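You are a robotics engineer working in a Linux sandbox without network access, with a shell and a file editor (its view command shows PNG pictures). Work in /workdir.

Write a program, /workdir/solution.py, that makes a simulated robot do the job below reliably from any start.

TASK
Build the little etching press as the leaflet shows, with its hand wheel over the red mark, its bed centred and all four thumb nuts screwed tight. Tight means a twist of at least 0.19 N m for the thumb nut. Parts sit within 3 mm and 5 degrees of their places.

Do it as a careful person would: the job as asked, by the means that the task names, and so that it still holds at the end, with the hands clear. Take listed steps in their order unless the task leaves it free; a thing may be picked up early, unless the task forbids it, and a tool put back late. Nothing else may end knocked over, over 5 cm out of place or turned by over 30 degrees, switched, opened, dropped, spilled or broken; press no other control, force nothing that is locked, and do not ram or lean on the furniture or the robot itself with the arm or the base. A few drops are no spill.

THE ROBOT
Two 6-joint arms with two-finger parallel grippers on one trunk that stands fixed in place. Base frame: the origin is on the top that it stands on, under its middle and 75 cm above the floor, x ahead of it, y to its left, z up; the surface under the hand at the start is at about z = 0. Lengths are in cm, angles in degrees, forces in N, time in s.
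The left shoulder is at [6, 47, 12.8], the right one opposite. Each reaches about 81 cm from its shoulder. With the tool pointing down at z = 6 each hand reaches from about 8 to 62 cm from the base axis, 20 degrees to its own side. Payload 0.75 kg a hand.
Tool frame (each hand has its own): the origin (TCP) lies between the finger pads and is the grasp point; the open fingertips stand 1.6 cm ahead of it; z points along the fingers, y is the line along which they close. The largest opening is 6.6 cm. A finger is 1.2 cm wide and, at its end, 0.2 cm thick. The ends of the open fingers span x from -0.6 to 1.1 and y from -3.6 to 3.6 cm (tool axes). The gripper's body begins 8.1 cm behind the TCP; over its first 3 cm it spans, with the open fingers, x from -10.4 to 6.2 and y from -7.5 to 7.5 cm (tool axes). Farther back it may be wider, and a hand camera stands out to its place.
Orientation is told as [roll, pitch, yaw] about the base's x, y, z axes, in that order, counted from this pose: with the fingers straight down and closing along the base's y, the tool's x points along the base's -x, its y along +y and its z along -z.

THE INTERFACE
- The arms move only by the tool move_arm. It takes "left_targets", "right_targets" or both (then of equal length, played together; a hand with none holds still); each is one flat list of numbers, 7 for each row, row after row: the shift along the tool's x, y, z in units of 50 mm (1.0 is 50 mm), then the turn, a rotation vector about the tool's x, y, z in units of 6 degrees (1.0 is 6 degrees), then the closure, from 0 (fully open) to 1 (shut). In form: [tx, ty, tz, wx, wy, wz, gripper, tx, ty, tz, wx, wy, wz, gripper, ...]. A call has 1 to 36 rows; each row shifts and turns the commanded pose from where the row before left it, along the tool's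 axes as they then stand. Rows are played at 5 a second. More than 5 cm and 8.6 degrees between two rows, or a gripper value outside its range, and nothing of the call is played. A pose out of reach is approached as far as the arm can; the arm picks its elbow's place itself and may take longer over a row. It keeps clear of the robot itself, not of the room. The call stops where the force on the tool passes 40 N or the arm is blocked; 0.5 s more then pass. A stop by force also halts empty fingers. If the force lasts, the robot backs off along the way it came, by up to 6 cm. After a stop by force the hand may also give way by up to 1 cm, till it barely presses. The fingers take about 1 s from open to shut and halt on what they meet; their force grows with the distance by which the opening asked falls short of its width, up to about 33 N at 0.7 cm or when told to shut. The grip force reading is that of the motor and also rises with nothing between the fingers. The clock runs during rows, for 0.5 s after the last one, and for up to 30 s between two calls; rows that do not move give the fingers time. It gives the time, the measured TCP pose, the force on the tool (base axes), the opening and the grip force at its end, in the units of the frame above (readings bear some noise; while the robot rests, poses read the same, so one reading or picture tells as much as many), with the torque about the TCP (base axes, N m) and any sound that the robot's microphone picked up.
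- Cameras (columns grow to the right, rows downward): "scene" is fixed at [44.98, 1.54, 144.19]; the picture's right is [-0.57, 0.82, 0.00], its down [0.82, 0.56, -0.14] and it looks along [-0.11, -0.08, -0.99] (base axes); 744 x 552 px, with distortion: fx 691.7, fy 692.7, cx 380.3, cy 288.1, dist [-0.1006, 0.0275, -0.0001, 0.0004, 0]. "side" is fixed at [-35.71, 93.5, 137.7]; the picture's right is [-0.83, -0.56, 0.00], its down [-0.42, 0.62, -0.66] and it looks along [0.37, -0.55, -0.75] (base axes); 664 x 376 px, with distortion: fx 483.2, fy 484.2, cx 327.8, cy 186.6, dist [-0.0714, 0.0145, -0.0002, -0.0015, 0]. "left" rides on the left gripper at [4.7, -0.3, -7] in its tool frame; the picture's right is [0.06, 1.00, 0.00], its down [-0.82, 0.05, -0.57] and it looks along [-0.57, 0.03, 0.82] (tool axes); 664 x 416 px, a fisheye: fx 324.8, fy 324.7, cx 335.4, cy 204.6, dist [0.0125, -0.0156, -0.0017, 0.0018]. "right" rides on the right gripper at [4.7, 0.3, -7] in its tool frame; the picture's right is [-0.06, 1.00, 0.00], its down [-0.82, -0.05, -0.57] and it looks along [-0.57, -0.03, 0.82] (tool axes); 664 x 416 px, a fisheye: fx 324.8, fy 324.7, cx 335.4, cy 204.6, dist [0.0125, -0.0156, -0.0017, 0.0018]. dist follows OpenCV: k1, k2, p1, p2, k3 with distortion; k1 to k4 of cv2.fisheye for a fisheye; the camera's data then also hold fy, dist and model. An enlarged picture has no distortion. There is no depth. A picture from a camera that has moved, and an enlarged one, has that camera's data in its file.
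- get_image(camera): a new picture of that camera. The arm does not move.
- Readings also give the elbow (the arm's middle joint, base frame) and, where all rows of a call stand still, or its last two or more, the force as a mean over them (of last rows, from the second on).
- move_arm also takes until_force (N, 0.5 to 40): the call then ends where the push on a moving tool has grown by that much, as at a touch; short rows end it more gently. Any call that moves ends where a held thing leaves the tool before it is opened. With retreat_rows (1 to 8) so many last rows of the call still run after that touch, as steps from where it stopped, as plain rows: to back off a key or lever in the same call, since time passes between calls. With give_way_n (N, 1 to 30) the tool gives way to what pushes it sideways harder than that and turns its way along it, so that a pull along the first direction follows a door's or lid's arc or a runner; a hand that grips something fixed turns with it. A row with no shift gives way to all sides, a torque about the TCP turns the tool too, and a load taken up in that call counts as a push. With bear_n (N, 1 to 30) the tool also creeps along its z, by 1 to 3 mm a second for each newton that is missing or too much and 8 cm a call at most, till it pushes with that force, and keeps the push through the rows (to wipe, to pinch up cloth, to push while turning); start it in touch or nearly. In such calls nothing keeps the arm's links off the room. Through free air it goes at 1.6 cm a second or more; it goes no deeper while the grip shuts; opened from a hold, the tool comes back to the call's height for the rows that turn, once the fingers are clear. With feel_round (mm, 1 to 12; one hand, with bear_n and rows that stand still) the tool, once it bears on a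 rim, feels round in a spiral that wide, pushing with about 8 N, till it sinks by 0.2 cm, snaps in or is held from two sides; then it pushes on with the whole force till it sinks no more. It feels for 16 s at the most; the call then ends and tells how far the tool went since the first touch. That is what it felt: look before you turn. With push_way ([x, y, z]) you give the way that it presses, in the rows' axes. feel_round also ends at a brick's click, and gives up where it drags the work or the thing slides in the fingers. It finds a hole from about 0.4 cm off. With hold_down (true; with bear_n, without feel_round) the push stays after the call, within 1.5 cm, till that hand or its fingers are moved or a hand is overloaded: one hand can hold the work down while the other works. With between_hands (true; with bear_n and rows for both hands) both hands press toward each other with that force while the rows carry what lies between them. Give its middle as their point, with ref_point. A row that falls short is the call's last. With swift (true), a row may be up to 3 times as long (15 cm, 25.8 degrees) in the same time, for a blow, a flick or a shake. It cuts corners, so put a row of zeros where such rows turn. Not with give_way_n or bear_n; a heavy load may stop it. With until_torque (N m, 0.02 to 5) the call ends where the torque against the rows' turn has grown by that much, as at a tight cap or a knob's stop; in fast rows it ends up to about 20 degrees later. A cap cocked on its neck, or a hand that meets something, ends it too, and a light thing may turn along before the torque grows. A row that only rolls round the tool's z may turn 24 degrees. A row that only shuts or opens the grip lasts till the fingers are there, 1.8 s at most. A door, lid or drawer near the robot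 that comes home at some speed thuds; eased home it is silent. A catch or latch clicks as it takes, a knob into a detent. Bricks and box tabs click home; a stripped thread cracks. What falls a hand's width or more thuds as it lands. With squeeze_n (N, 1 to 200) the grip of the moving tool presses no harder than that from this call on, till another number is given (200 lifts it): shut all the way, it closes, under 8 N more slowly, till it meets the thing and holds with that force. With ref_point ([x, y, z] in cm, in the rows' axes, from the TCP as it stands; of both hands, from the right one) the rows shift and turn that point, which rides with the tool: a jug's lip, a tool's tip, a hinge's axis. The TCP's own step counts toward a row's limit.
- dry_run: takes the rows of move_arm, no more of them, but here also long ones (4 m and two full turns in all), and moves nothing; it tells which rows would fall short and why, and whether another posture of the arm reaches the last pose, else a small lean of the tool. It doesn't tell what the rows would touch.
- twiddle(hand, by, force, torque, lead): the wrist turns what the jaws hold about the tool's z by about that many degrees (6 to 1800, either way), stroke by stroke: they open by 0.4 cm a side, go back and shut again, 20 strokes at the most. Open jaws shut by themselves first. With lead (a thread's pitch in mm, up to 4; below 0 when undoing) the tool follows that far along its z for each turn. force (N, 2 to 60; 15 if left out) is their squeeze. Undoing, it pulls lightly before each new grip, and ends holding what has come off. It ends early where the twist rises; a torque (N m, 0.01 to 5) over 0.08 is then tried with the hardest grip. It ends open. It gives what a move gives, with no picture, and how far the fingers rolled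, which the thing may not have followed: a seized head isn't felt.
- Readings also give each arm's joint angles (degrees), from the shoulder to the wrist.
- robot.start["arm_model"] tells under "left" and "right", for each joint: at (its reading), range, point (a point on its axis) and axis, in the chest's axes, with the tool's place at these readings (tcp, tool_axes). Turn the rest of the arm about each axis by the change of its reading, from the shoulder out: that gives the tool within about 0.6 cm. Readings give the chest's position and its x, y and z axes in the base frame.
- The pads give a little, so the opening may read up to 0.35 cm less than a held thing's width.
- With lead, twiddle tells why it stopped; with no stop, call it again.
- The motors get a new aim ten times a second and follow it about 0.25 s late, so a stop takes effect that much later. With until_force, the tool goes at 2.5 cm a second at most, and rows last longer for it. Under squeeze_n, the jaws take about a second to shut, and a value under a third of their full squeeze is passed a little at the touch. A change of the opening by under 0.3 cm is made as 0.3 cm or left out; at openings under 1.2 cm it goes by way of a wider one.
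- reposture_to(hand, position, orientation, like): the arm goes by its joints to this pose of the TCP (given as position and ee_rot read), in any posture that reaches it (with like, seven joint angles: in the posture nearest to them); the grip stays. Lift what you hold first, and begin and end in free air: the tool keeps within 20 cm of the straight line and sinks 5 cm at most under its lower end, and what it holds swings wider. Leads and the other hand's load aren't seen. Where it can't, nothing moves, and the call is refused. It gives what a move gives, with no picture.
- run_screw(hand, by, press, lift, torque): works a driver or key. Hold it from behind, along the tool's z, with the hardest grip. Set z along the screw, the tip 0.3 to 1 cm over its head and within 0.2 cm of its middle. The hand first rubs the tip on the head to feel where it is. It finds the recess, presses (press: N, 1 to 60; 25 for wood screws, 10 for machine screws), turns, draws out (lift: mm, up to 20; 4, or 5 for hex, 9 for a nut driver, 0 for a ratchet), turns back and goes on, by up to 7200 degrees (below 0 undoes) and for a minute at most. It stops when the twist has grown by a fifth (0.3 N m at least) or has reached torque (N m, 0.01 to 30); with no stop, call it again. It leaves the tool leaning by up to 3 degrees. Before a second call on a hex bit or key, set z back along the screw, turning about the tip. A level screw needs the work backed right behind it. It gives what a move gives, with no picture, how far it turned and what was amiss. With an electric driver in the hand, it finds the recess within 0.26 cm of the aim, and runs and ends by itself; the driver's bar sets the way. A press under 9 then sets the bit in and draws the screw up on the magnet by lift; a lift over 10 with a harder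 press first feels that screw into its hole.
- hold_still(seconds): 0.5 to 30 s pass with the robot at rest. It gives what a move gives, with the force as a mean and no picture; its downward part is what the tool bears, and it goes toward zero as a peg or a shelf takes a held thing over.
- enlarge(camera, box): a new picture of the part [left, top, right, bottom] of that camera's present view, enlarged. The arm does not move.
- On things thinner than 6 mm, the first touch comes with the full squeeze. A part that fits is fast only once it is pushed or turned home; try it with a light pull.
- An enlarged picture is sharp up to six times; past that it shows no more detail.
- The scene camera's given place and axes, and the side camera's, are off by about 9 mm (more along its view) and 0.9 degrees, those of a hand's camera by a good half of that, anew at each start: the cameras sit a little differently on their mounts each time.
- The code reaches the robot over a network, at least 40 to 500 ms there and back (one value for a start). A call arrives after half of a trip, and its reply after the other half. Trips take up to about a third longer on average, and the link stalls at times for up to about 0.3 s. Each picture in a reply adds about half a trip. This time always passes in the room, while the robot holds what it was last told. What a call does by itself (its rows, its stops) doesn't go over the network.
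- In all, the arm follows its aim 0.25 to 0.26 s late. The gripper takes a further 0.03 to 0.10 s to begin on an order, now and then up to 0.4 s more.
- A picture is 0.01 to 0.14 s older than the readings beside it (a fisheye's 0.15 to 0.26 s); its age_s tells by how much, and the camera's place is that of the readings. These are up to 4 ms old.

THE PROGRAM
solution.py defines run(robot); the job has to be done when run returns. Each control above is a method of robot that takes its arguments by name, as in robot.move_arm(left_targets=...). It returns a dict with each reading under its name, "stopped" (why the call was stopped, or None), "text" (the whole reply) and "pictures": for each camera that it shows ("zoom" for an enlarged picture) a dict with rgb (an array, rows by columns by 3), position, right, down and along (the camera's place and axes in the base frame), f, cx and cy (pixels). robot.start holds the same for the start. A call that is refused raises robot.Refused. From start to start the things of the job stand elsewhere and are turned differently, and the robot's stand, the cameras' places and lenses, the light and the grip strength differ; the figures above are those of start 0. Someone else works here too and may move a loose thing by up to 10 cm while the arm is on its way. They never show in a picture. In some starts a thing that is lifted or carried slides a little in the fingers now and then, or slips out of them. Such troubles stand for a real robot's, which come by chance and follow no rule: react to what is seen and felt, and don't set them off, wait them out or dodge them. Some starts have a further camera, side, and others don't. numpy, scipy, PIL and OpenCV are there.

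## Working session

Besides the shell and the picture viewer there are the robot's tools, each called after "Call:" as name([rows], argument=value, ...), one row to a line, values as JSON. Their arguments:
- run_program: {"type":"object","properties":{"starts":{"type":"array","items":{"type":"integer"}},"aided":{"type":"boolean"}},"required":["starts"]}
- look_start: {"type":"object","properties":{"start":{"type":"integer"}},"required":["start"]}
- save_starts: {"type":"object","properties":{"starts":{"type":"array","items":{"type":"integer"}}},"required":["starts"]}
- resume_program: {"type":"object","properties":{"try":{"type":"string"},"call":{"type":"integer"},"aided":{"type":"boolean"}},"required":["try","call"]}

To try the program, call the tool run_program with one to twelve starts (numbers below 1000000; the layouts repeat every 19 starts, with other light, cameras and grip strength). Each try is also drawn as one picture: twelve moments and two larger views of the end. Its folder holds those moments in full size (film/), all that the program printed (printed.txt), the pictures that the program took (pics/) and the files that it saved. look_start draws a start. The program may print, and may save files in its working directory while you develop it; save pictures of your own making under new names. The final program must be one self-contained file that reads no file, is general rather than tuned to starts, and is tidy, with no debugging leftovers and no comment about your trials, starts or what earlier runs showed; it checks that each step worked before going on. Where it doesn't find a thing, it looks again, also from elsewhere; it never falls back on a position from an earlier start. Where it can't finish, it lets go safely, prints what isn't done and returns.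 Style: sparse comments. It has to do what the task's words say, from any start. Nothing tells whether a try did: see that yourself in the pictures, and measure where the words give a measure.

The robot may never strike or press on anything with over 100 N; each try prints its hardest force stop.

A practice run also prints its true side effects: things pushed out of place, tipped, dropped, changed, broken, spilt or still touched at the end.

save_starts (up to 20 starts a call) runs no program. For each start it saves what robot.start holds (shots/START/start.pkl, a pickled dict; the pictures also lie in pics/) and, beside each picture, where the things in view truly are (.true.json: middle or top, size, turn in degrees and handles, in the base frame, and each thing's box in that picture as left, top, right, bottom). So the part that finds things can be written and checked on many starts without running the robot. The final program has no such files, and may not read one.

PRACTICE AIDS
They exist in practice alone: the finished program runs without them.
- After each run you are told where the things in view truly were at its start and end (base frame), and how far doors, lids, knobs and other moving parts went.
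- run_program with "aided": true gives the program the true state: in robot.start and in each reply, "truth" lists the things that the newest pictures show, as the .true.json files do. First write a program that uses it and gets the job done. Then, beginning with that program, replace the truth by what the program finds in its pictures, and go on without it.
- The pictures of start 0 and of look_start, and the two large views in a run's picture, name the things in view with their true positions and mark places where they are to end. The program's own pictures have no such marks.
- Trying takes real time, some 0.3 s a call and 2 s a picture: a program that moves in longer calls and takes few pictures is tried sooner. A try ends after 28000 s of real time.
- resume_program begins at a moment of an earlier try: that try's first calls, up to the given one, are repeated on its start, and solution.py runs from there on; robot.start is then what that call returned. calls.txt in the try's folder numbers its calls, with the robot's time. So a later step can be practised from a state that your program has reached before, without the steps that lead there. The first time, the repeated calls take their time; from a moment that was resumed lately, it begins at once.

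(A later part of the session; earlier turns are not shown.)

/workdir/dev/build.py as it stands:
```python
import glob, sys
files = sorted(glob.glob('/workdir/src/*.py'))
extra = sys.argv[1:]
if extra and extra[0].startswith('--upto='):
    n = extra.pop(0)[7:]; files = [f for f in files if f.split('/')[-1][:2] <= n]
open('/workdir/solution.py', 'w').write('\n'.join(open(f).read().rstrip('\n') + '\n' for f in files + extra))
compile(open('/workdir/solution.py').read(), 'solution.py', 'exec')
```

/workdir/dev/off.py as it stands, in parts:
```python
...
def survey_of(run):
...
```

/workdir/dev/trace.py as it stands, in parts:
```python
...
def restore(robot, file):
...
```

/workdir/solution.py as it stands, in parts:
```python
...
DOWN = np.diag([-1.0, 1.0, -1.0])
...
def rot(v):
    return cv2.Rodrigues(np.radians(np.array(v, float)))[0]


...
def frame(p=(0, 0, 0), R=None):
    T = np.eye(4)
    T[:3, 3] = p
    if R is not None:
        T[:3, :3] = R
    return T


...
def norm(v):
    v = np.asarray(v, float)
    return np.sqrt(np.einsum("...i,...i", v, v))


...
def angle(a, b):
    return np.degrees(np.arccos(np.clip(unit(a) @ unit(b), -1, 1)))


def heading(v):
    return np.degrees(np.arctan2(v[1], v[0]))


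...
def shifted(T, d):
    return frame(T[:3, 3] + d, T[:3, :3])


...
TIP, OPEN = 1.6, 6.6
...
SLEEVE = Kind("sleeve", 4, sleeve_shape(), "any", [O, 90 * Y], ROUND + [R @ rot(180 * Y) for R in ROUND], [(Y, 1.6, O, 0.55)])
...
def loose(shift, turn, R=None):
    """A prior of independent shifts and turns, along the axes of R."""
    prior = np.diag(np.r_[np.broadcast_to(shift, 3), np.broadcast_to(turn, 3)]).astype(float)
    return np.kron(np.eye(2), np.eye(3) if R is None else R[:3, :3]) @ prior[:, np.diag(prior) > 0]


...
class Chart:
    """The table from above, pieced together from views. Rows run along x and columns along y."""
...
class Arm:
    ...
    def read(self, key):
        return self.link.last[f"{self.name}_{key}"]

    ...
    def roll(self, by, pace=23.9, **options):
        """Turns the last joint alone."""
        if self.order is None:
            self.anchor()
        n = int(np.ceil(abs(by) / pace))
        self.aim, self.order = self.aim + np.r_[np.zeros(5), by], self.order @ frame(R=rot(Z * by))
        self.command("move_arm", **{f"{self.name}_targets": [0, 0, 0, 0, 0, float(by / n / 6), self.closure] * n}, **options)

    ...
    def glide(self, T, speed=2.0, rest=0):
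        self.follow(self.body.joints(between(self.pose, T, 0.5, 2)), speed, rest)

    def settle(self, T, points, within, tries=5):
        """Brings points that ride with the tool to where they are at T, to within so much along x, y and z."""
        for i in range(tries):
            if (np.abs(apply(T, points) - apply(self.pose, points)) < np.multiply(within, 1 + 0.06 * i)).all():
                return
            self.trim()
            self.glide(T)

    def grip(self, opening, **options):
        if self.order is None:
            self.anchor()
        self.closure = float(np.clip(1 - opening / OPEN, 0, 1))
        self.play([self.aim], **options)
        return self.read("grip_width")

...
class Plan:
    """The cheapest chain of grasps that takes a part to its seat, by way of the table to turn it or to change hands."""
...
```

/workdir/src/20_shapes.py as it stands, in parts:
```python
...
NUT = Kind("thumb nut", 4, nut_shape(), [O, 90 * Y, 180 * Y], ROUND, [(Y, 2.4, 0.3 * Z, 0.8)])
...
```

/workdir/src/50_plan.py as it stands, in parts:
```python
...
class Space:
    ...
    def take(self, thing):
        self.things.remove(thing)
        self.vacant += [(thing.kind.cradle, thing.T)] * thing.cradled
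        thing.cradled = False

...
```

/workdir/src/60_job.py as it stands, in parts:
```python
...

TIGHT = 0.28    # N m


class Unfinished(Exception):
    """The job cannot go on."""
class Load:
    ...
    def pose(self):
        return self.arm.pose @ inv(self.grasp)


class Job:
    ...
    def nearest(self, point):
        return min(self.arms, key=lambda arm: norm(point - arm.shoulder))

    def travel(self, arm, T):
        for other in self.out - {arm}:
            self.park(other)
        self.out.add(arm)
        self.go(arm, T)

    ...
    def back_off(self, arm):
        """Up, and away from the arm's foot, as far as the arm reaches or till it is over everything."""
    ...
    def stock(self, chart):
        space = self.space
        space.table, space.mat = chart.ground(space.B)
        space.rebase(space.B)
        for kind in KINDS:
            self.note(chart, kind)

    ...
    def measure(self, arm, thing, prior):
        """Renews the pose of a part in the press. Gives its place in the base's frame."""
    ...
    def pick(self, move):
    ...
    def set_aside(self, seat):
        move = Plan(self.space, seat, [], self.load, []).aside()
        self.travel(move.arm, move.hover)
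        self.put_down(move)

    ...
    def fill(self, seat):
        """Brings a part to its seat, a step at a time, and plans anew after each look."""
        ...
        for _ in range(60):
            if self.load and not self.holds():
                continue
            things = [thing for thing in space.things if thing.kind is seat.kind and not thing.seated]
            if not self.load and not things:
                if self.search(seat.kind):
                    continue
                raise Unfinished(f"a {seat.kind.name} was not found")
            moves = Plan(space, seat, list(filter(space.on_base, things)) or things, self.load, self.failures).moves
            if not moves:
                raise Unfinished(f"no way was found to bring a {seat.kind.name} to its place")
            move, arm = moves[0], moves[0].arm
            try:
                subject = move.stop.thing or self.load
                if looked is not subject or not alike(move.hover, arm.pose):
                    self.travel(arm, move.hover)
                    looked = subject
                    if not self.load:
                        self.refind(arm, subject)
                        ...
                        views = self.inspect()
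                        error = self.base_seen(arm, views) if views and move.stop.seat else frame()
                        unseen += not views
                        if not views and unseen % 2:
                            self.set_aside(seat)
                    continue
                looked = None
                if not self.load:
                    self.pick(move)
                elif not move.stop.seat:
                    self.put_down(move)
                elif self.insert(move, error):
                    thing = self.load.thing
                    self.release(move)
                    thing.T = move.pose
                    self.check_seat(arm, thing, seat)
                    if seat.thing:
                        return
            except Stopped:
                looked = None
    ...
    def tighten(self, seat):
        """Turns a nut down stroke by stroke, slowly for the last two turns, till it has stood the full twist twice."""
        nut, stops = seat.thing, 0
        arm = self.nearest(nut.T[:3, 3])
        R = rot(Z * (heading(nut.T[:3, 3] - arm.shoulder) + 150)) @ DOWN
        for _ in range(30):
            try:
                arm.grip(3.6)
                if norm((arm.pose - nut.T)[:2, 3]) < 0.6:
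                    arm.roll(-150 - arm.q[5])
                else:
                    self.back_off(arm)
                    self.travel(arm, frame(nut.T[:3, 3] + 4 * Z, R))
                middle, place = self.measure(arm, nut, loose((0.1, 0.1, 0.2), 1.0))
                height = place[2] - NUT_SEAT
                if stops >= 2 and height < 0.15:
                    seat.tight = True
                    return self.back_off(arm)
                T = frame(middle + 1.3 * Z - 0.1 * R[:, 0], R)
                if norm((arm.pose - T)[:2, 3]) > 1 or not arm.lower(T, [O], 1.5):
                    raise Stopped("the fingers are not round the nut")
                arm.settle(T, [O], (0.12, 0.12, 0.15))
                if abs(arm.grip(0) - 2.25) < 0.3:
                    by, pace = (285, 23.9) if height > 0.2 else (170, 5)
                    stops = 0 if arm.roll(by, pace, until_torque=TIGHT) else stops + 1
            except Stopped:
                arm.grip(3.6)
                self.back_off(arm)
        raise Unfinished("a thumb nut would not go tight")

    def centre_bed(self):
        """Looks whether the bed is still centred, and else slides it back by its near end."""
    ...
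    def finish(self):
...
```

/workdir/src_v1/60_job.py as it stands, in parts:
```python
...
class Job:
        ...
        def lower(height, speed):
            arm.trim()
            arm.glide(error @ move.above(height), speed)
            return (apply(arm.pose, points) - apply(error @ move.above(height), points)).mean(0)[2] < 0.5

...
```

```bash
cd /workdir && sed -i 's/arm.grip(3.6)/arm.grip(3.8)/; s/norm((arm.pose - nut.T)\[:2, 3\]) < 0.6/norm((arm.pose - nut.T)[:2, 3]) < 0.5/' src/60_job.py && cat > dev/p_screw.py <<'EOF'
RESUME = '/workdir/runs/011_start3/ck0730.pkl'
def resumed(robot):
    job = restore(robot, RESUME); space = job.space
    for seat in job.seats[-4:-2]:
        job.fill(seat); job.tighten(seat)
    job.centre_bed()
    arm = job.nearest(space.B[:3, 3]); end = space.B @ frame((-8.5, 0, 5.95), DOWN); tips = [TIP * Z]
    arm.lower(shifted(end, 1.3 * Z), tips, 2.0); arm.settle(shifted(end, 1.3 * Z), tips, (0.3, 0.12, 0.25)); arm.lower(end, tips, 1); arm.grip(0)
    arm.glide(shifted(arm.pose, 0.7 * X)); arm.grip(OPEN); job.back_off(arm)
    job.centre_bed()
    job.back_off(arm)
    nut = seat.thing; arm = job.nearest(nut.T[:3, 3]); R = rot(Z * (heading(nut.T[:3, 3] - arm.shoulder) + 150)) @ DOWN
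    arm.grip(3.8); job.travel(arm, frame(nut.T[:3, 3] + 4 * Z, R))
    middle, place = job.measure(arm, nut, loose((0.1, 0.1, 0.2), 1.0))
    T = frame(middle + 1.3 * Z - 0.2 * R[:, 0], R); arm.lower(T, [O], 1.5); arm.settle(T, [O], (0.12, 0.12, 0.15)); arm.grip(0)
    for i in range(30): arm.roll(3)
    arm.grip(3.8); job.measure(arm, nut, loose((0.1, 0.1, 0.2), 1.0)); job.back_off(arm); job.finish()
EOF
python3 dev/build.py dev/trace.py dev/p_screw.py && python3 -m pyflakes solution.py 2>/dev/null | head; cat > dev/plan2.py <<'EOF'
exec(open('/workdir/dev/off.py').read())
for run in sys.argv[1:]:
    job, views, truth = survey_of(run); sp = job.space; t0 = time.process_time()
    job.stock(Chart(views)); print(run, len(sp.things), f'{time.process_time() - t0:.0f}s')
    for seat in job.seats:
        t0 = time.process_time()
        things = [t for t in sp.things if t.kind is seat.kind and not t.seated]
        if not things: print('  NONE', seat.kind.name); continue
        p = Plan(sp, seat, things, None, [])
        if not p.moves: print('  NO PLAN', seat.kind.name, [t.T[:3, 3] for t in things]); continue
        m = p.moves[0]; t = m.stop.thing
        if seat.kind is SLEEVE or p.cost > 9: print(f'  {seat.kind.name} {p.cost:.1f} {time.process_time() - t0:.1f}s r{norm((t.T[:3, 3] - m.arm.shoulder)[:2]):.1f}', *[f"| {m.arm.name[0]} ({m.pose[0, 3]:.0f},{m.pose[1, 3]:.0f}) l{angle(m.hover[:3, 2], -Z):.0f} r{m.rise:.2f}" for m in p.moves])
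        sp.take(t); sp.things.append(t); t.T = p.moves[-1].pose; t.seated = True
EOF
python3 dev/plan2.py 011_start0 011_start17 014_start20 014_start28
```

```text
011_start0 19 25s
  sleeve 1.3 1.8s r26.9 | r (19,-24) l0 r0.00 | r (30,-12) l0 r0.35
  sleeve 1.3 1.3s r37.8 | r (20,-12) l1 r0.00 | r (31,-2) l0 r0.35
  sleeve 2.7 0.6s r14.3 | r (19,-40) l9 r0.05 | r (36,-12) l9 r0.10
  sleeve 15.6 2.0s r14.6 | r (19,-53) l45 r0.20 | r (37,-2) l45 r1.30
011_start17 19 27s
  sleeve 1.3 1.5s r22.8 | r (23,-32) l0 r0.00 | r (29,-11) l0 r0.35
  sleeve 1.3 1.0s r48.1 | r (51,-29) l1 r0.00 | r (29,-1) l0 r0.35
  sleeve 3.7 0.4s r12.6 | r (11,-36) l18 r0.11 | r (35,-11) l18 r0.10
  NO PLAN sleeve [array([ 19.09, -43.7 ,   0.8 ])]
  bed 9.8 0.5s r39.6 | r (34,-19) l9 r0.00 | r (14,0) l9 r0.00 | r (14,0) l0 r0.00 | r (32,-6) l0 r0.35
  bearing block 21.1 0.7s r39.4 | l (44,37) l36 r0.03 | l (8,-12) l54 r0.00 | r (8,-12) l54 r0.00 | r (32,-1) l36 r0.10
014_start20 19 27s
  sleeve 1.3 1.5s r39.9 | r (18,-9) l1 r0.00 | r (30,-11) l0 r0.35
  sleeve 1.3 1.1s r43.3 | r (49,-40) l2 r0.00 | r (30,-1) l0 r0.35
  sleeve 1.3 0.8s r19.6 | r (24,-41) l2 r0.00 | r (36,-11) l0 r0.35
  sleeve 4.8 0.3s r12.5 | r (18,-42) l17 r0.30 | r (36,-1) l18 r0.10
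  bearing block 20.3 0.7s r40.7 | l (18,8) l45 r0.02 | l (12,-9) l45 r0.00 | r (12,-9) l54 r0.00 | r (33,-1) l36 r0.10
014_start28 19 27s
  sleeve 1.3 1.8s r27.5 | r (19,-23) l0 r0.00 | r (31,-6) l0 r0.35
  sleeve 2.3 1.1s r48.8 | r (49,-23) l8 r0.04 | r (31,4) l9 r0.35
  sleeve 2.0 0.6s r18.4 | r (19,-34) l9 r0.05 | r (37,-6) l9 r0.10
  sleeve 3.8 0.1s r13.2 | r (18,-42) l17 r0.00 | r (37,4) l18 r0.35
```

```bash
cd /workdir && python3 - <<'EOF'
def sub(file, old, new):
    s = open(file).read(); assert s.count(old) == 1, (file, old, s.count(old)); open(file, 'w').write(s.replace(old, new))
f = 'src/60_job.py'
sub(f, '''            moves = Plan(space, seat, list(filter(space.on_base, things)) or things, self.load, self.failures).moves
            if not moves:
''', '''            things = list(filter(space.on_base, things)) or things
            moves = Plan(space, seat, things, self.load, self.failures).moves
            awkward = not moves and not self.load and seat.kind in (SLEEVE, NUT)
            if awkward:    # a small part can be taken from any side, as if it stood upright, and laid in the open
                things[0].T = frame(things[0].T[:3, 3])
                moves = Plan(space, seat, things, None, self.failures).moves
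            if not moves:
''')
sub(f, '''                    self.pick(move)
''', '''                    self.pick(move)
                    if self.load and awkward:
                        self.set_aside(seat)
''')
EOF
python3 dev/build.py dev/trace.py dev/p_screw.py
```

```text
(no output)
```

Call:
resume_program(try="011_start3", call=730, aided=true)

```text
start 3: the program ran to its end; ended at 1631 s after 367 calls; force stops 0; side effects: none; picture: runs/016_start3/film.png
truly, at the start (base frame, cm): bearing block middle [30.7, 24.5, 2.3], turned 32.0 degrees; bearing block middle [20.3, 21.1, 2.1], turned 43.0 degrees; bearing block middle [48.2, 15.0, 2.3], turned -27.0 degrees; bearing block middle [47.1, 28.8, 2.3], turned -23.0 degrees; lower press roller middle [37.8, 17.0, 2.6], turned -180.0 degrees; thin bed roller middle [35.8, 32.0, 2.0], turned -180.0 degrees; thin bed roller middle [41.8, 32.0, 2.0], turned -180.0 degrees; spacer sleeve middle [46.5, 1.2, 1.5], turned 90.0 degrees; spacer sleeve middle [47.8, -31.3, 1.5], turned -174.0 degrees; spacer sleeve middle [7.0, -32.0, 0.7], turned -85.0 degrees; spacer sleeve middle [20.7, -32.9, 0.7], turned -91.0 degrees; press bed middle [36.6, -15.2, 1.4], turned -94.0 degrees; top press roller middle [39.9, -31.6, 3.9], turned -180.0 degrees; bridge bar middle [27.6, 33.3, 1.3], turned 77.0 degrees; bridge bar middle [28.0, 41.9, 1.0], turned 157.0 degrees; thumb nut middle [33.8, -23.2, 1.7], turned -120.0 degrees
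truly, at the end (base frame, cm): bearing block middle [32.8, -6.4, 3.5], turned -91.0 degrees; bearing block middle [32.9, 3.5, 7.9], turned -90.0 degrees; bearing block middle [32.8, -6.4, 7.9], turned 90.0 degrees; bearing block middle [32.9, 3.6, 3.5], turned -90.0 degrees; lower press roller middle [32.9, -1.4, 4.3], turned 180.0 degrees; thin bed roller middle [40.3, -1.5, 5.0], turned 180.0 degrees; thin bed roller middle [25.3, -1.4, 5.0], turned 180.0 degrees; spacer sleeve middle [29.8, 3.6, 5.7], turned -38.0 degrees; spacer sleeve middle [35.9, -6.4, 5.7], turned 130.0 degrees; spacer sleeve middle [29.9, -6.4, 5.7], turned 98.0 degrees; press bed middle [32.8, -1.3, 6.4], turned 90.0 degrees; top press roller middle [32.8, 0.1, 8.7], turned -1.0 degrees; bridge bar middle [32.8, -6.5, 9.9], turned -90.0 degrees; bridge bar middle [32.9, 3.5, 9.9], turned -90.0 degrees; thumb nut middle [33.8, -23.1, 1.7], turned -120.0 degrees; thumb nut middle [29.8, 3.6, 11.2], turned 78.0 degrees
```

```bash
cd /workdir; grep -v "glide\|  fit \|base_seen" runs/016_start3/log.txt | cut -c1-150 | sed 's/stopped in row/row/' | head -130
```

```text
  1161 c730  fill ======== thumb nut [-3.   -5.   10.05] cpu0 MB117
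  1161 c730   __init__ -> plan 1.4 right (27.4,-44.8,0.9) l0 e129 r0.00 o4.0 | right (29.2,-5.8,12.1) l0 e61 r0.10 o3.3
  1169 c736   refind -> [ 27.5  -44.73   0.93] yaw4 tilt0.1
  1169 c736   __init__ -> plan 1.0 right (27.5,-44.7,0.9) l0 e128 r0.00 o4.0 | right (29.2,-5.8,12.1) l0 e61 r0.10 o3.3
  1169 c736   pick right (27.5,-44.7,0.9) l0 e128 r0.00 o4.0
  1177 c741   pick -> ok w2.2
  1177 c741   __init__ -> plan 1.0 right (29.2,-5.8,12.1) l0 e62 r0.10 o3.3
  1186 c745   inspect -> True held [0.49 0.03 0.99] w2.2
  1186 c745   __init__ -> plan 0.5 right (29.2,-5.8,12.1) l1 e63 r0.10 o3.3
  1186 c745   insert right (29.2,-5.8,12.1) l1 e63 r0.10 o3.3
  1191 c749   insert -> in
  1195 c755   check_seat -> SEATED [-0.  0.  0.]
  1195 c755  tighten -------- tighten
  1198 c757   roll -> 9 True j6 -150.2 w 3.82 F [2.3, 3.6, -0.6] [-0.04, 0.02, 0.01]
  1199 c760   measure -> thumb nut [-3.   -4.98  0.73] yaw 0
  1206 c764   roll -> 285 True j6 132.1 w 2.2 F [0.9, 0.8, -5.7] [-0.11, -0.01, 0.04]
  1210 c766   roll -> -283 True j6 -149.2 w 3.82 F [0.8, 1.6, -0.1] [-0.01, 0.06, -0.03]
  1211 c769   measure -> thumb nut [-3.   -4.98  0.61] yaw 10
  1218 c773   roll -> 285 True j6 131.7 w 2.2 F [1.8, 2.8, -5.0] [0.0, -0.19, 0.1]
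  1222 c775   roll -> -283 True j6 -149.1 w 3.82 F [0.9, 1.3, -0.6] [0.0, 0.04, -0.01]
  1223 c778   measure -> thumb nut [-2.99 -4.98  0.51] yaw 8
  1229 c782   roll -> 285 True j6 131.8 w 2.23 F [1.4, 5.1, 0.0] [-0.05, -0.03, 0.04]
  1234 c784   roll -> -282 True j6 -149.2 w 3.82 F [0.4, -1.3, -1.0] [-0.04, 0.0, -0.04]
  1235 c787   measure -> thumb nut [-3.   -4.98  0.43] yaw 7
  1242 c792   roll -> 285 True j6 132.2 w 2.38 F [-4.4, -5.1, 0.0] [0.06, 0.05, 0.02]
  1246 c794   roll -> -283 True j6 -149.0 w 3.74 F [-0.3, -0.4, -0.4] [-0.09, 0.01, 0.02]
  1247 c797   measure -> thumb nut [-2.99 -4.98  0.33] yaw 23
  1254 c801   roll -> 285 True j6 132.3 w 2.34 F [-1.6, -4.0, 0.8] [-0.11, 0.01, 0.04]
  1258 c803   roll -> -283 True j6 -149.3 w 3.85 F [-0.7, -1.3, -0.2] [-0.01, 0.01, -0.07]
  1259 c806   measure -> thumb nut [-2.99 -4.98  0.24] yaw 7
  1267 c812   roll -> 285 True j6 132.8 w 2.23 F [-1.7, -5.5, -0.8] [0.15, -0.08, 0.07]
  1272 c814   roll -> -283 True j6 -149.6 w 3.82 F [1.1, 0.9, -0.1] [-0.02, 0.05, -0.06]
  1273 c817   measure -> thumb nut [-2.99 -4.98  0.15] yaw 23
  1284 c821   roll -> 170 True j6 17.8 w 2.34 F [-1.0, -1.7, 1.7] [-0.12, -0.12, 0.03]
  1287 c823   roll -> -168 True j6 -149.1 w 3.74 F [-0.3, -0.5, -0.1] [-0.05, 0.02, -0.01]
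  1288 c826   measure -> thumb nut [-2.99 -4.99  0.08] yaw 4
  1300 c831   roll -> 170 True j6 18.0 w 2.2 F [-4.3, -4.8, 0.3] [-0.1, 0.14, 0.04]
  1303 c833   roll -> -168 True j6 -148.9 w 3.82 F [-2.2, -2.2, -1.2] [0.02, 0.0, -0.04]
  1304 c836   measure -> thumb nut [-2.98 -4.99  0.04] yaw 16
  1317 c841    STOP move_arm row 32 (right hand): the torque grew by the amount asked; the commanded pose is now the measured one []
  1317 c841   roll -> 170 False j6 -0.3 w 2.23 F [0.7, 1.1, 2.9] [-0.08, 0.04, -0.09]
  1321 c844   roll -> -150 True j6 -149.3 w 3.82 F [0.9, 0.3, -0.2] [0.0, -0.03, -0.02]
  1322 c847   measure -> thumb nut [-2.99 -5.   -0.03] yaw 8
  1326 c850    STOP move_arm row 6 (right hand): the torque grew by the amount asked; the commanded pose is now the measured one []
  1326 c850   roll -> 170 False j6 -134.6 w 2.23 F [-0.6, -0.3, -1.1] [0.06, -0.08, -0.33]
  1329 c853   roll -> -15 True j6 -149.2 w 3.82 F [0.5, 0.3, -0.2] [0.03, 0.02, -0.01]
  1330 c856   measure -> thumb nut [-2.98 -4.99 -0.01] yaw 5
  1330 c856   back_off BACK right
  1333 c858  fill ======== thumb nut [-3.    5.   10.05] cpu5 MB257
  1333 c858   __init__ -> plan 5.4 right (36.2,-48.4,0.8) l0 e112 r0.00 o4.0 | right (14.0,0.0,0.8) l0 e70 r0.00 o3.3 | left (14.0,0.0,0.8) l0 e68 r0.
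  1343 c863   refind -> [ 36.26 -48.36   0.92] yaw-1 tilt0.2
  1343 c863   __init__ -> plan 5.0 right (36.3,-48.4,0.9) l0 e112 r0.00 o4.0 | right (14.0,0.0,0.8) l0 e70 r0.00 o3.3 | left (14.0,0.0,0.8) l0 e68 r0.
  1343 c863   pick right (36.3,-48.4,0.9) l0 e112 r0.00 o4.0
  1352 c870   pick -> ok w2.23
  1352 c870   __init__ -> plan 5.0 right (14.0,0.0,0.8) l0 e69 r0.00 o3.3 | left (14.0,0.0,0.8) l0 e68 r0.00 o3.3 | left (29.1,4.2,12.1) l0 e53 r0.10 
  1359 c874   inspect -> True held [0.35 0.02 1.18] w2.23
  1359 c874   __init__ -> plan 4.8 right (14.0,0.0,0.8) l0 e69 r0.00 o3.3 | left (14.0,0.0,0.8) l0 e68 r0.00 o3.3 | left (29.1,4.2,12.1) l0 e54 r0.10 
  1359 c874   put_down right (14.0,0.0,0.8) l0 e69 r0.00 o3.3
  1366 c879   __init__ -> plan 1.4 left (14.0,-0.0,0.8) l0 e67 r0.00 o4.0 | left (29.1,4.2,12.1) l0 e53 r0.10 o3.3
  1377 c885   refind -> [14.    0.05  0.85] yaw0 tilt0.1
  1377 c885   __init__ -> plan 1.0 left (14.0,0.1,0.8) l0 e67 r0.00 o4.0 | left (29.1,4.2,12.1) l0 e53 r0.10 o3.3
  1377 c885   pick left (14.0,0.1,0.8) l0 e67 r0.00 o4.0
  1387 c892   pick -> ok w2.3
  1387 c892   __init__ -> plan 1.0 left (29.1,4.2,12.1) l0 e52 r0.10 o3.3
  1392 c896   inspect -> True held [0.26 0.02 1.13] w2.3
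  1392 c896   __init__ -> plan 0.6 left (29.1,4.2,12.1) l0 e53 r0.10 o3.3
  1392 c896   insert left (29.1,4.2,12.1) l0 e53 r0.10 o3.3
  1398 c901   insert -> in
  1402 c907   check_seat -> SEATED [-0.  0.  0.]
  1402 c907  tighten -------- tighten
  1405 c909   roll -> 3 True j6 -150.2 w 3.82 F [-1.2, 2.7, -1.3] [0.01, 0.03, 0.05]
  1406 c912   measure -> thumb nut [-2.98  5.03  0.78] yaw 24
  1414 c917   roll -> 285 True j6 132.6 w 2.2 F [2.3, -4.1, -0.2] [-0.25, 0.08, 0.05]
  1418 c919   roll -> -283 True j6 -149.1 w 3.82 F [1.0, -1.8, -0.3] [0.01, -0.05, -0.02]
  1419 c922   measure -> thumb nut [-2.99  5.02  0.67] yaw 6
  1427 c928   roll -> 285 True j6 132.8 w 2.23 F [-2.1, 1.2, 0.4] [0.11, -0.05, 0.04]
  1432 c930   roll -> -283 True j6 -149.2 w 3.82 F [-1.1, 1.9, -0.3] [0.04, 0.02, -0.05]
  1433 c933   measure -> thumb nut [-2.99  5.02  0.57] yaw 4
  1439 c937   roll -> 285 True j6 132.6 w 2.38 F [-2.1, 4.5, 2.2] [0.08, 0.03, 0.03]
  1443 c939   roll -> -283 True j6 -148.9 w 3.78 F [1.1, -1.4, 0.9] [0.03, -0.01, -0.02]
  1444 c942   measure -> thumb nut [-2.97  5.02  0.48] yaw 21
  1451 c946   roll -> 285 True j6 132.6 w 2.38 F [-4.5, 3.6, 0.7] [0.05, -0.05, 0.06]
  1455 c948   roll -> -283 True j6 -149.3 w 3.74 F [-0.6, 2.4, -0.6] [-0.03, -0.03, -0.02]
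  1456 c951   measure -> thumb nut [-2.98  5.02  0.4 ] yaw 6
  1462 c954   roll -> 285 True j6 133.2 w 2.2 F [4.2, -4.8, 0.3] [-0.24, 0.02, 0.07]
  1466 c956   roll -> -283 True j6 -148.8 w 3.82 F [0.8, -1.5, -0.7] [0.05, 0.02, -0.03]
  1467 c959   measure -> thumb nut [-2.99  5.02  0.29] yaw 21
  1474 c964   roll -> 285 True j6 132.9 w 2.2 F [5.9, -9.4, 0.1] [-0.15, 0.11, 0.04]
  1478 c966   roll -> -284 True j6 -149.1 w 3.82 F [0.9, -1.6, -0.2] [0.01, -0.02, -0.05]
  1479 c969   measure -> thumb nut [-2.97  5.03  0.18] yaw 21
  1492 c975   roll -> 170 True j6 17.9 w 2.34 F [2.2, -3.8, 0.7] [-0.06, 0.12, 0.05]
  1495 c977   roll -> -168 True j6 -149.5 w 3.85 F [1.8, -2.0, -1.7] [-0.01, -0.06, -0.02]
  1496 c980   measure -> thumb nut [-2.99  5.03  0.14] yaw 4
  1509 c986   roll -> 170 True j6 19.1 w 2.2 F [2.2, -3.4, -1.3] [-0.15, -0.01, 0.07]
  1512 c988   roll -> -169 True j6 -149.0 w 3.82 F [1.3, -2.1, -0.1] [-0.06, 0.04, -0.02]
  1513 c991   measure -> thumb nut [-3.    5.02  0.09] yaw 15
  1525 c995    STOP move_arm row 33 (left hand): the torque grew by the amount asked; the commanded pose is now the measured one []
  1525 c995   roll -> 170 False j6 5.6 w 2.23 F [0.2, -1.1, 0.3] [0.01, 0.04, -0.06]
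  1529 c998   roll -> -156 True j6 -149.4 w 3.82 F [-1.0, 2.0, -1.2] [-0.05, 0.0, -0.03]
  1530 c1001   measure -> thumb nut [-3.    5.03  0.03] yaw 3
  1535 c1004    STOP move_arm row 7 (left hand): the torque grew by the amount asked; the commanded pose is now the measured one []
  1535 c1004   roll -> 170 False j6 -130.5 w 2.2 F [-0.1, -0.5, 0.8] [-0.07, -0.01, -0.17]
  1537 c1007   roll -> -19 True j6 -149.1 w 3.82 F [-0.5, 0.4, -0.5] [-0.04, -0.01, -0.01]
  1538 c1010   measure -> thumb nut [-3.    5.04  0.01] yaw 1
  1538 c1010   back_off BACK left
  1541 c1012  centre_bed -------- bed
  1551 c1018   measure -> bed [ 0.08 -0.02  4.44] yaw 0
  1558 c1023  back_off BACK right
  1561 c1025  centre_bed -------- bed
  1564 c1030   measure -> bed [0.65 0.07 4.44] yaw 1
  1573 c1038   back_off BACK right
  1578 c1045   measure -> bed [-0.    0.1   4.44] yaw 1
  1578 c1045  back_off BACK right
  1590 c1053  measure -> thumb nut [-3.    5.03  0.02] yaw 1
  1598 c1061  roll -> 3 True j6 -148.4 w 2.38 F [1.1, -1.3, -0.3] [0.03, 0.04, 0.17]
  1599 c1062  roll -> 3 True j6 -145.4 w 2.34 F [2.0, -3.5, 0.7] [0.0, 0.05, 0.13]
  1600 c1063  roll -> 3 True j6 -142.2 w 2.34 F [1.8, -3.4, 0.8] [0.02, 0.1, 0.09]
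  1601 c1064  roll -> 3 True j6 -138.9 w 2.27 F [2.9, -5.8, -0.2] [-0.01, 0.07, -0.05]
  1602 c1065  roll -> 3 True j6 -136.2 w 2.23 F [0.0, -2.4, -0.7] [-0.07, 0.12, 0.01]
  1602 c1066  roll -> 3 True j6 -133.4 w 2.23 F [1.7, -2.3, -0.1] [-0.08, 0.07, 0.14]
  1603 c1067  roll -> 3 True j6 -130.5 w 2.2 F [2.2, -4.1, 0.1] [0.02, -0.01, 0.35]
  1604 c1068  roll -> 3 True j6 -128.0 w 2.23 F [1.7, -3.2, -0.9] [-0.07, 0.05, 0.45]
  1605 c1069  roll -> 3 True j6 -125.1 w 2.23 F [0.9, -5.3, 0.6] [-0.06, 0.0, 0.51]
  1606 c1070  roll -> 3 True j6 -122.1 w 2.23 F [0.9, -3.8, -1.2] [0.0, 0.03, 0.56]
  1607 c1071  roll -> 3 True j6 -119.3 w 2.23 F [1.3, -2.9, -1.5] [0.0, 0.1, 0.52]
  1608 c1072  roll -> 3 True j6 -116.1 w 2.27 F [1.8, -4.3, -2.1] [0.0, 0.07, 0.49]
  1608 c1073  roll -> 3 True j6 -113.0 w 2.3 F [0.8, -3.3, -2.7] [-0.15, -0.07, 0.41]
  1609 c1074  roll -> 3 True j6 -109.8 w 2.34 F [0.3, -4.4, -1.3] [-0.08, -0.08, 0.44]
  1610 c1075  roll -> 3 True j6 -106.4 w 2.38 F [0.7, -4.4, -0.1] [-0.05, -0.01, 0.33]
  1611 c1076  roll -> 3 True j6 -103.4 w 2.38 F [-0.1, -3.3, -1.6] [-0.1, -0.02, 0.29]
```

```bash
cd /workdir && grep -v "glide\|  fit \|base_seen" runs/016_start3/log.txt | cut -c1-150 | sed -n '131,160p'; grep -i "sound\|crack" runs/016_start3/log.txt; tail -5 runs/016_start3/calls.txt | cut -c1-200
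```

```text
  1612 c1077  roll -> 3 True j6 -99.8 w 2.34 F [-0.5, -3.9, -1.0] [-0.1, -0.02, 0.04]
  1612 c1078  roll -> 3 True j6 -97.7 w 2.34 F [-0.2, -3.2, 0.1] [-0.01, 0.06, 0.49]
  1613 c1079  roll -> 3 True j6 -94.3 w 2.27 F [0.1, -3.9, 0.0] [-0.05, 0.08, 0.13]
  1614 c1080  roll -> 3 True j6 -91.3 w 2.23 F [0.5, -3.8, -0.4] [-0.08, -0.04, 0.18]
  1615 c1081  roll -> 3 True j6 -88.4 w 2.2 F [-0.9, -2.1, -2.3] [-0.09, 0.01, 0.17]
  1616 c1082  roll -> 3 True j6 -85.3 w 2.2 F [-1.0, -2.0, -1.6] [-0.18, -0.08, 0.18]
  1617 c1083  roll -> 3 True j6 -82.3 w 2.2 F [-1.9, -2.7, 0.0] [-0.05, -0.03, 0.28]
  1618 c1084  roll -> 3 True j6 -79.4 w 2.2 F [-2.3, -1.0, 0.1] [0.0, -0.01, 0.3]
  1618 c1085  roll -> 3 True j6 -76.8 w 2.12 F [-1.4, -2.8, 0.1] [0.08, 0.18, 0.4]
  1619 c1086  roll -> 3 True j6 -74.2 w 2.12 F [-3.0, -0.8, -0.2] [-0.07, 0.15, 0.66]
  1620 c1087  roll -> 3 True j6 -71.7 w 2.12 F [-1.8, -0.5, -0.5] [-0.07, 0.13, 0.72]
  1621 c1088  roll -> 3 True j6 -67.3 w 1.98 F [-4.2, 3.7, 0.5] [-0.01, 0.11, 0.12]
  1622 c1089  roll -> 3 True j6 -64.2 w 1.87 F [-4.0, 3.1, 0.2] [-0.02, 0.06, 0.18]
  1623 c1090  roll -> 3 True j6 -61.4 w 1.84 F [-3.9, 5.5, 0.0] [-0.04, 0.04, 0.12]
  1625 c1094  measure -> thumb nut [-3.    5.06 -0.02] yaw 19
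  1625 c1094  back_off BACK left
  1628 c1096  finish 
  1631 c1097  END 12.537238324
1093 1625.5 s get_image
1094 1625.7 s enlarge
1095 1626.8 s reposture_to
1096 1628.0 s move_arm
1097 1631.3 s move_arm
```

```bash
cd /workdir && python3 - <<'EOF'
def sub(file, old, new):
    s = open(file).read(); assert s.count(old) == 1, (file, old, s.count(old)); open(file, 'w').write(s.replace(old, new))
f = 'src/60_job.py'
sub(f, '''TIGHT = 0.28    # N m


''', '')
sub(f, '''till it has stood the full twist twice."""
        nut, stops = seat.thing, 0
''', '''till it has taken well over the twist asked for."""
        nut, twist_wanted, wrung = seat.thing, 0.36, False
''')
sub(f, "if stops >= 2 and height < 0.15:", "if wrung and height < 0.15:")
sub(f, '''                if abs(arm.grip(0) - 2.25) < 0.3:
                    by, pace = (285, 23.9) if height > 0.2 else (170, 5)
                    stops = 0 if arm.roll(by, pace, until_torque=TIGHT) else stops + 1
''', '''                by, pace = (285, 23.9) if height > 0.2 else (200, 5)
                if abs(arm.grip(0) - 2.25) < 0.3 and not arm.roll(by, pace, until_torque=0.2):
                    wrung = any(arm.roll(3) and arm.read("ft_torque")[2] > twist_wanted for _ in range(12))
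                    twist_wanted = max(twist_wanted - 0.03, 0.28)
''')
EOF
python3 dev/build.py dev/trace.py; free -m | head -2; df -h /workdir | tail -1
```

```text
               total        used        free      shared  buff/cache   available
Mem:            3984         369        3535          13         304        3615
/dev/vda        252G  3.0G   79G   4% /
```

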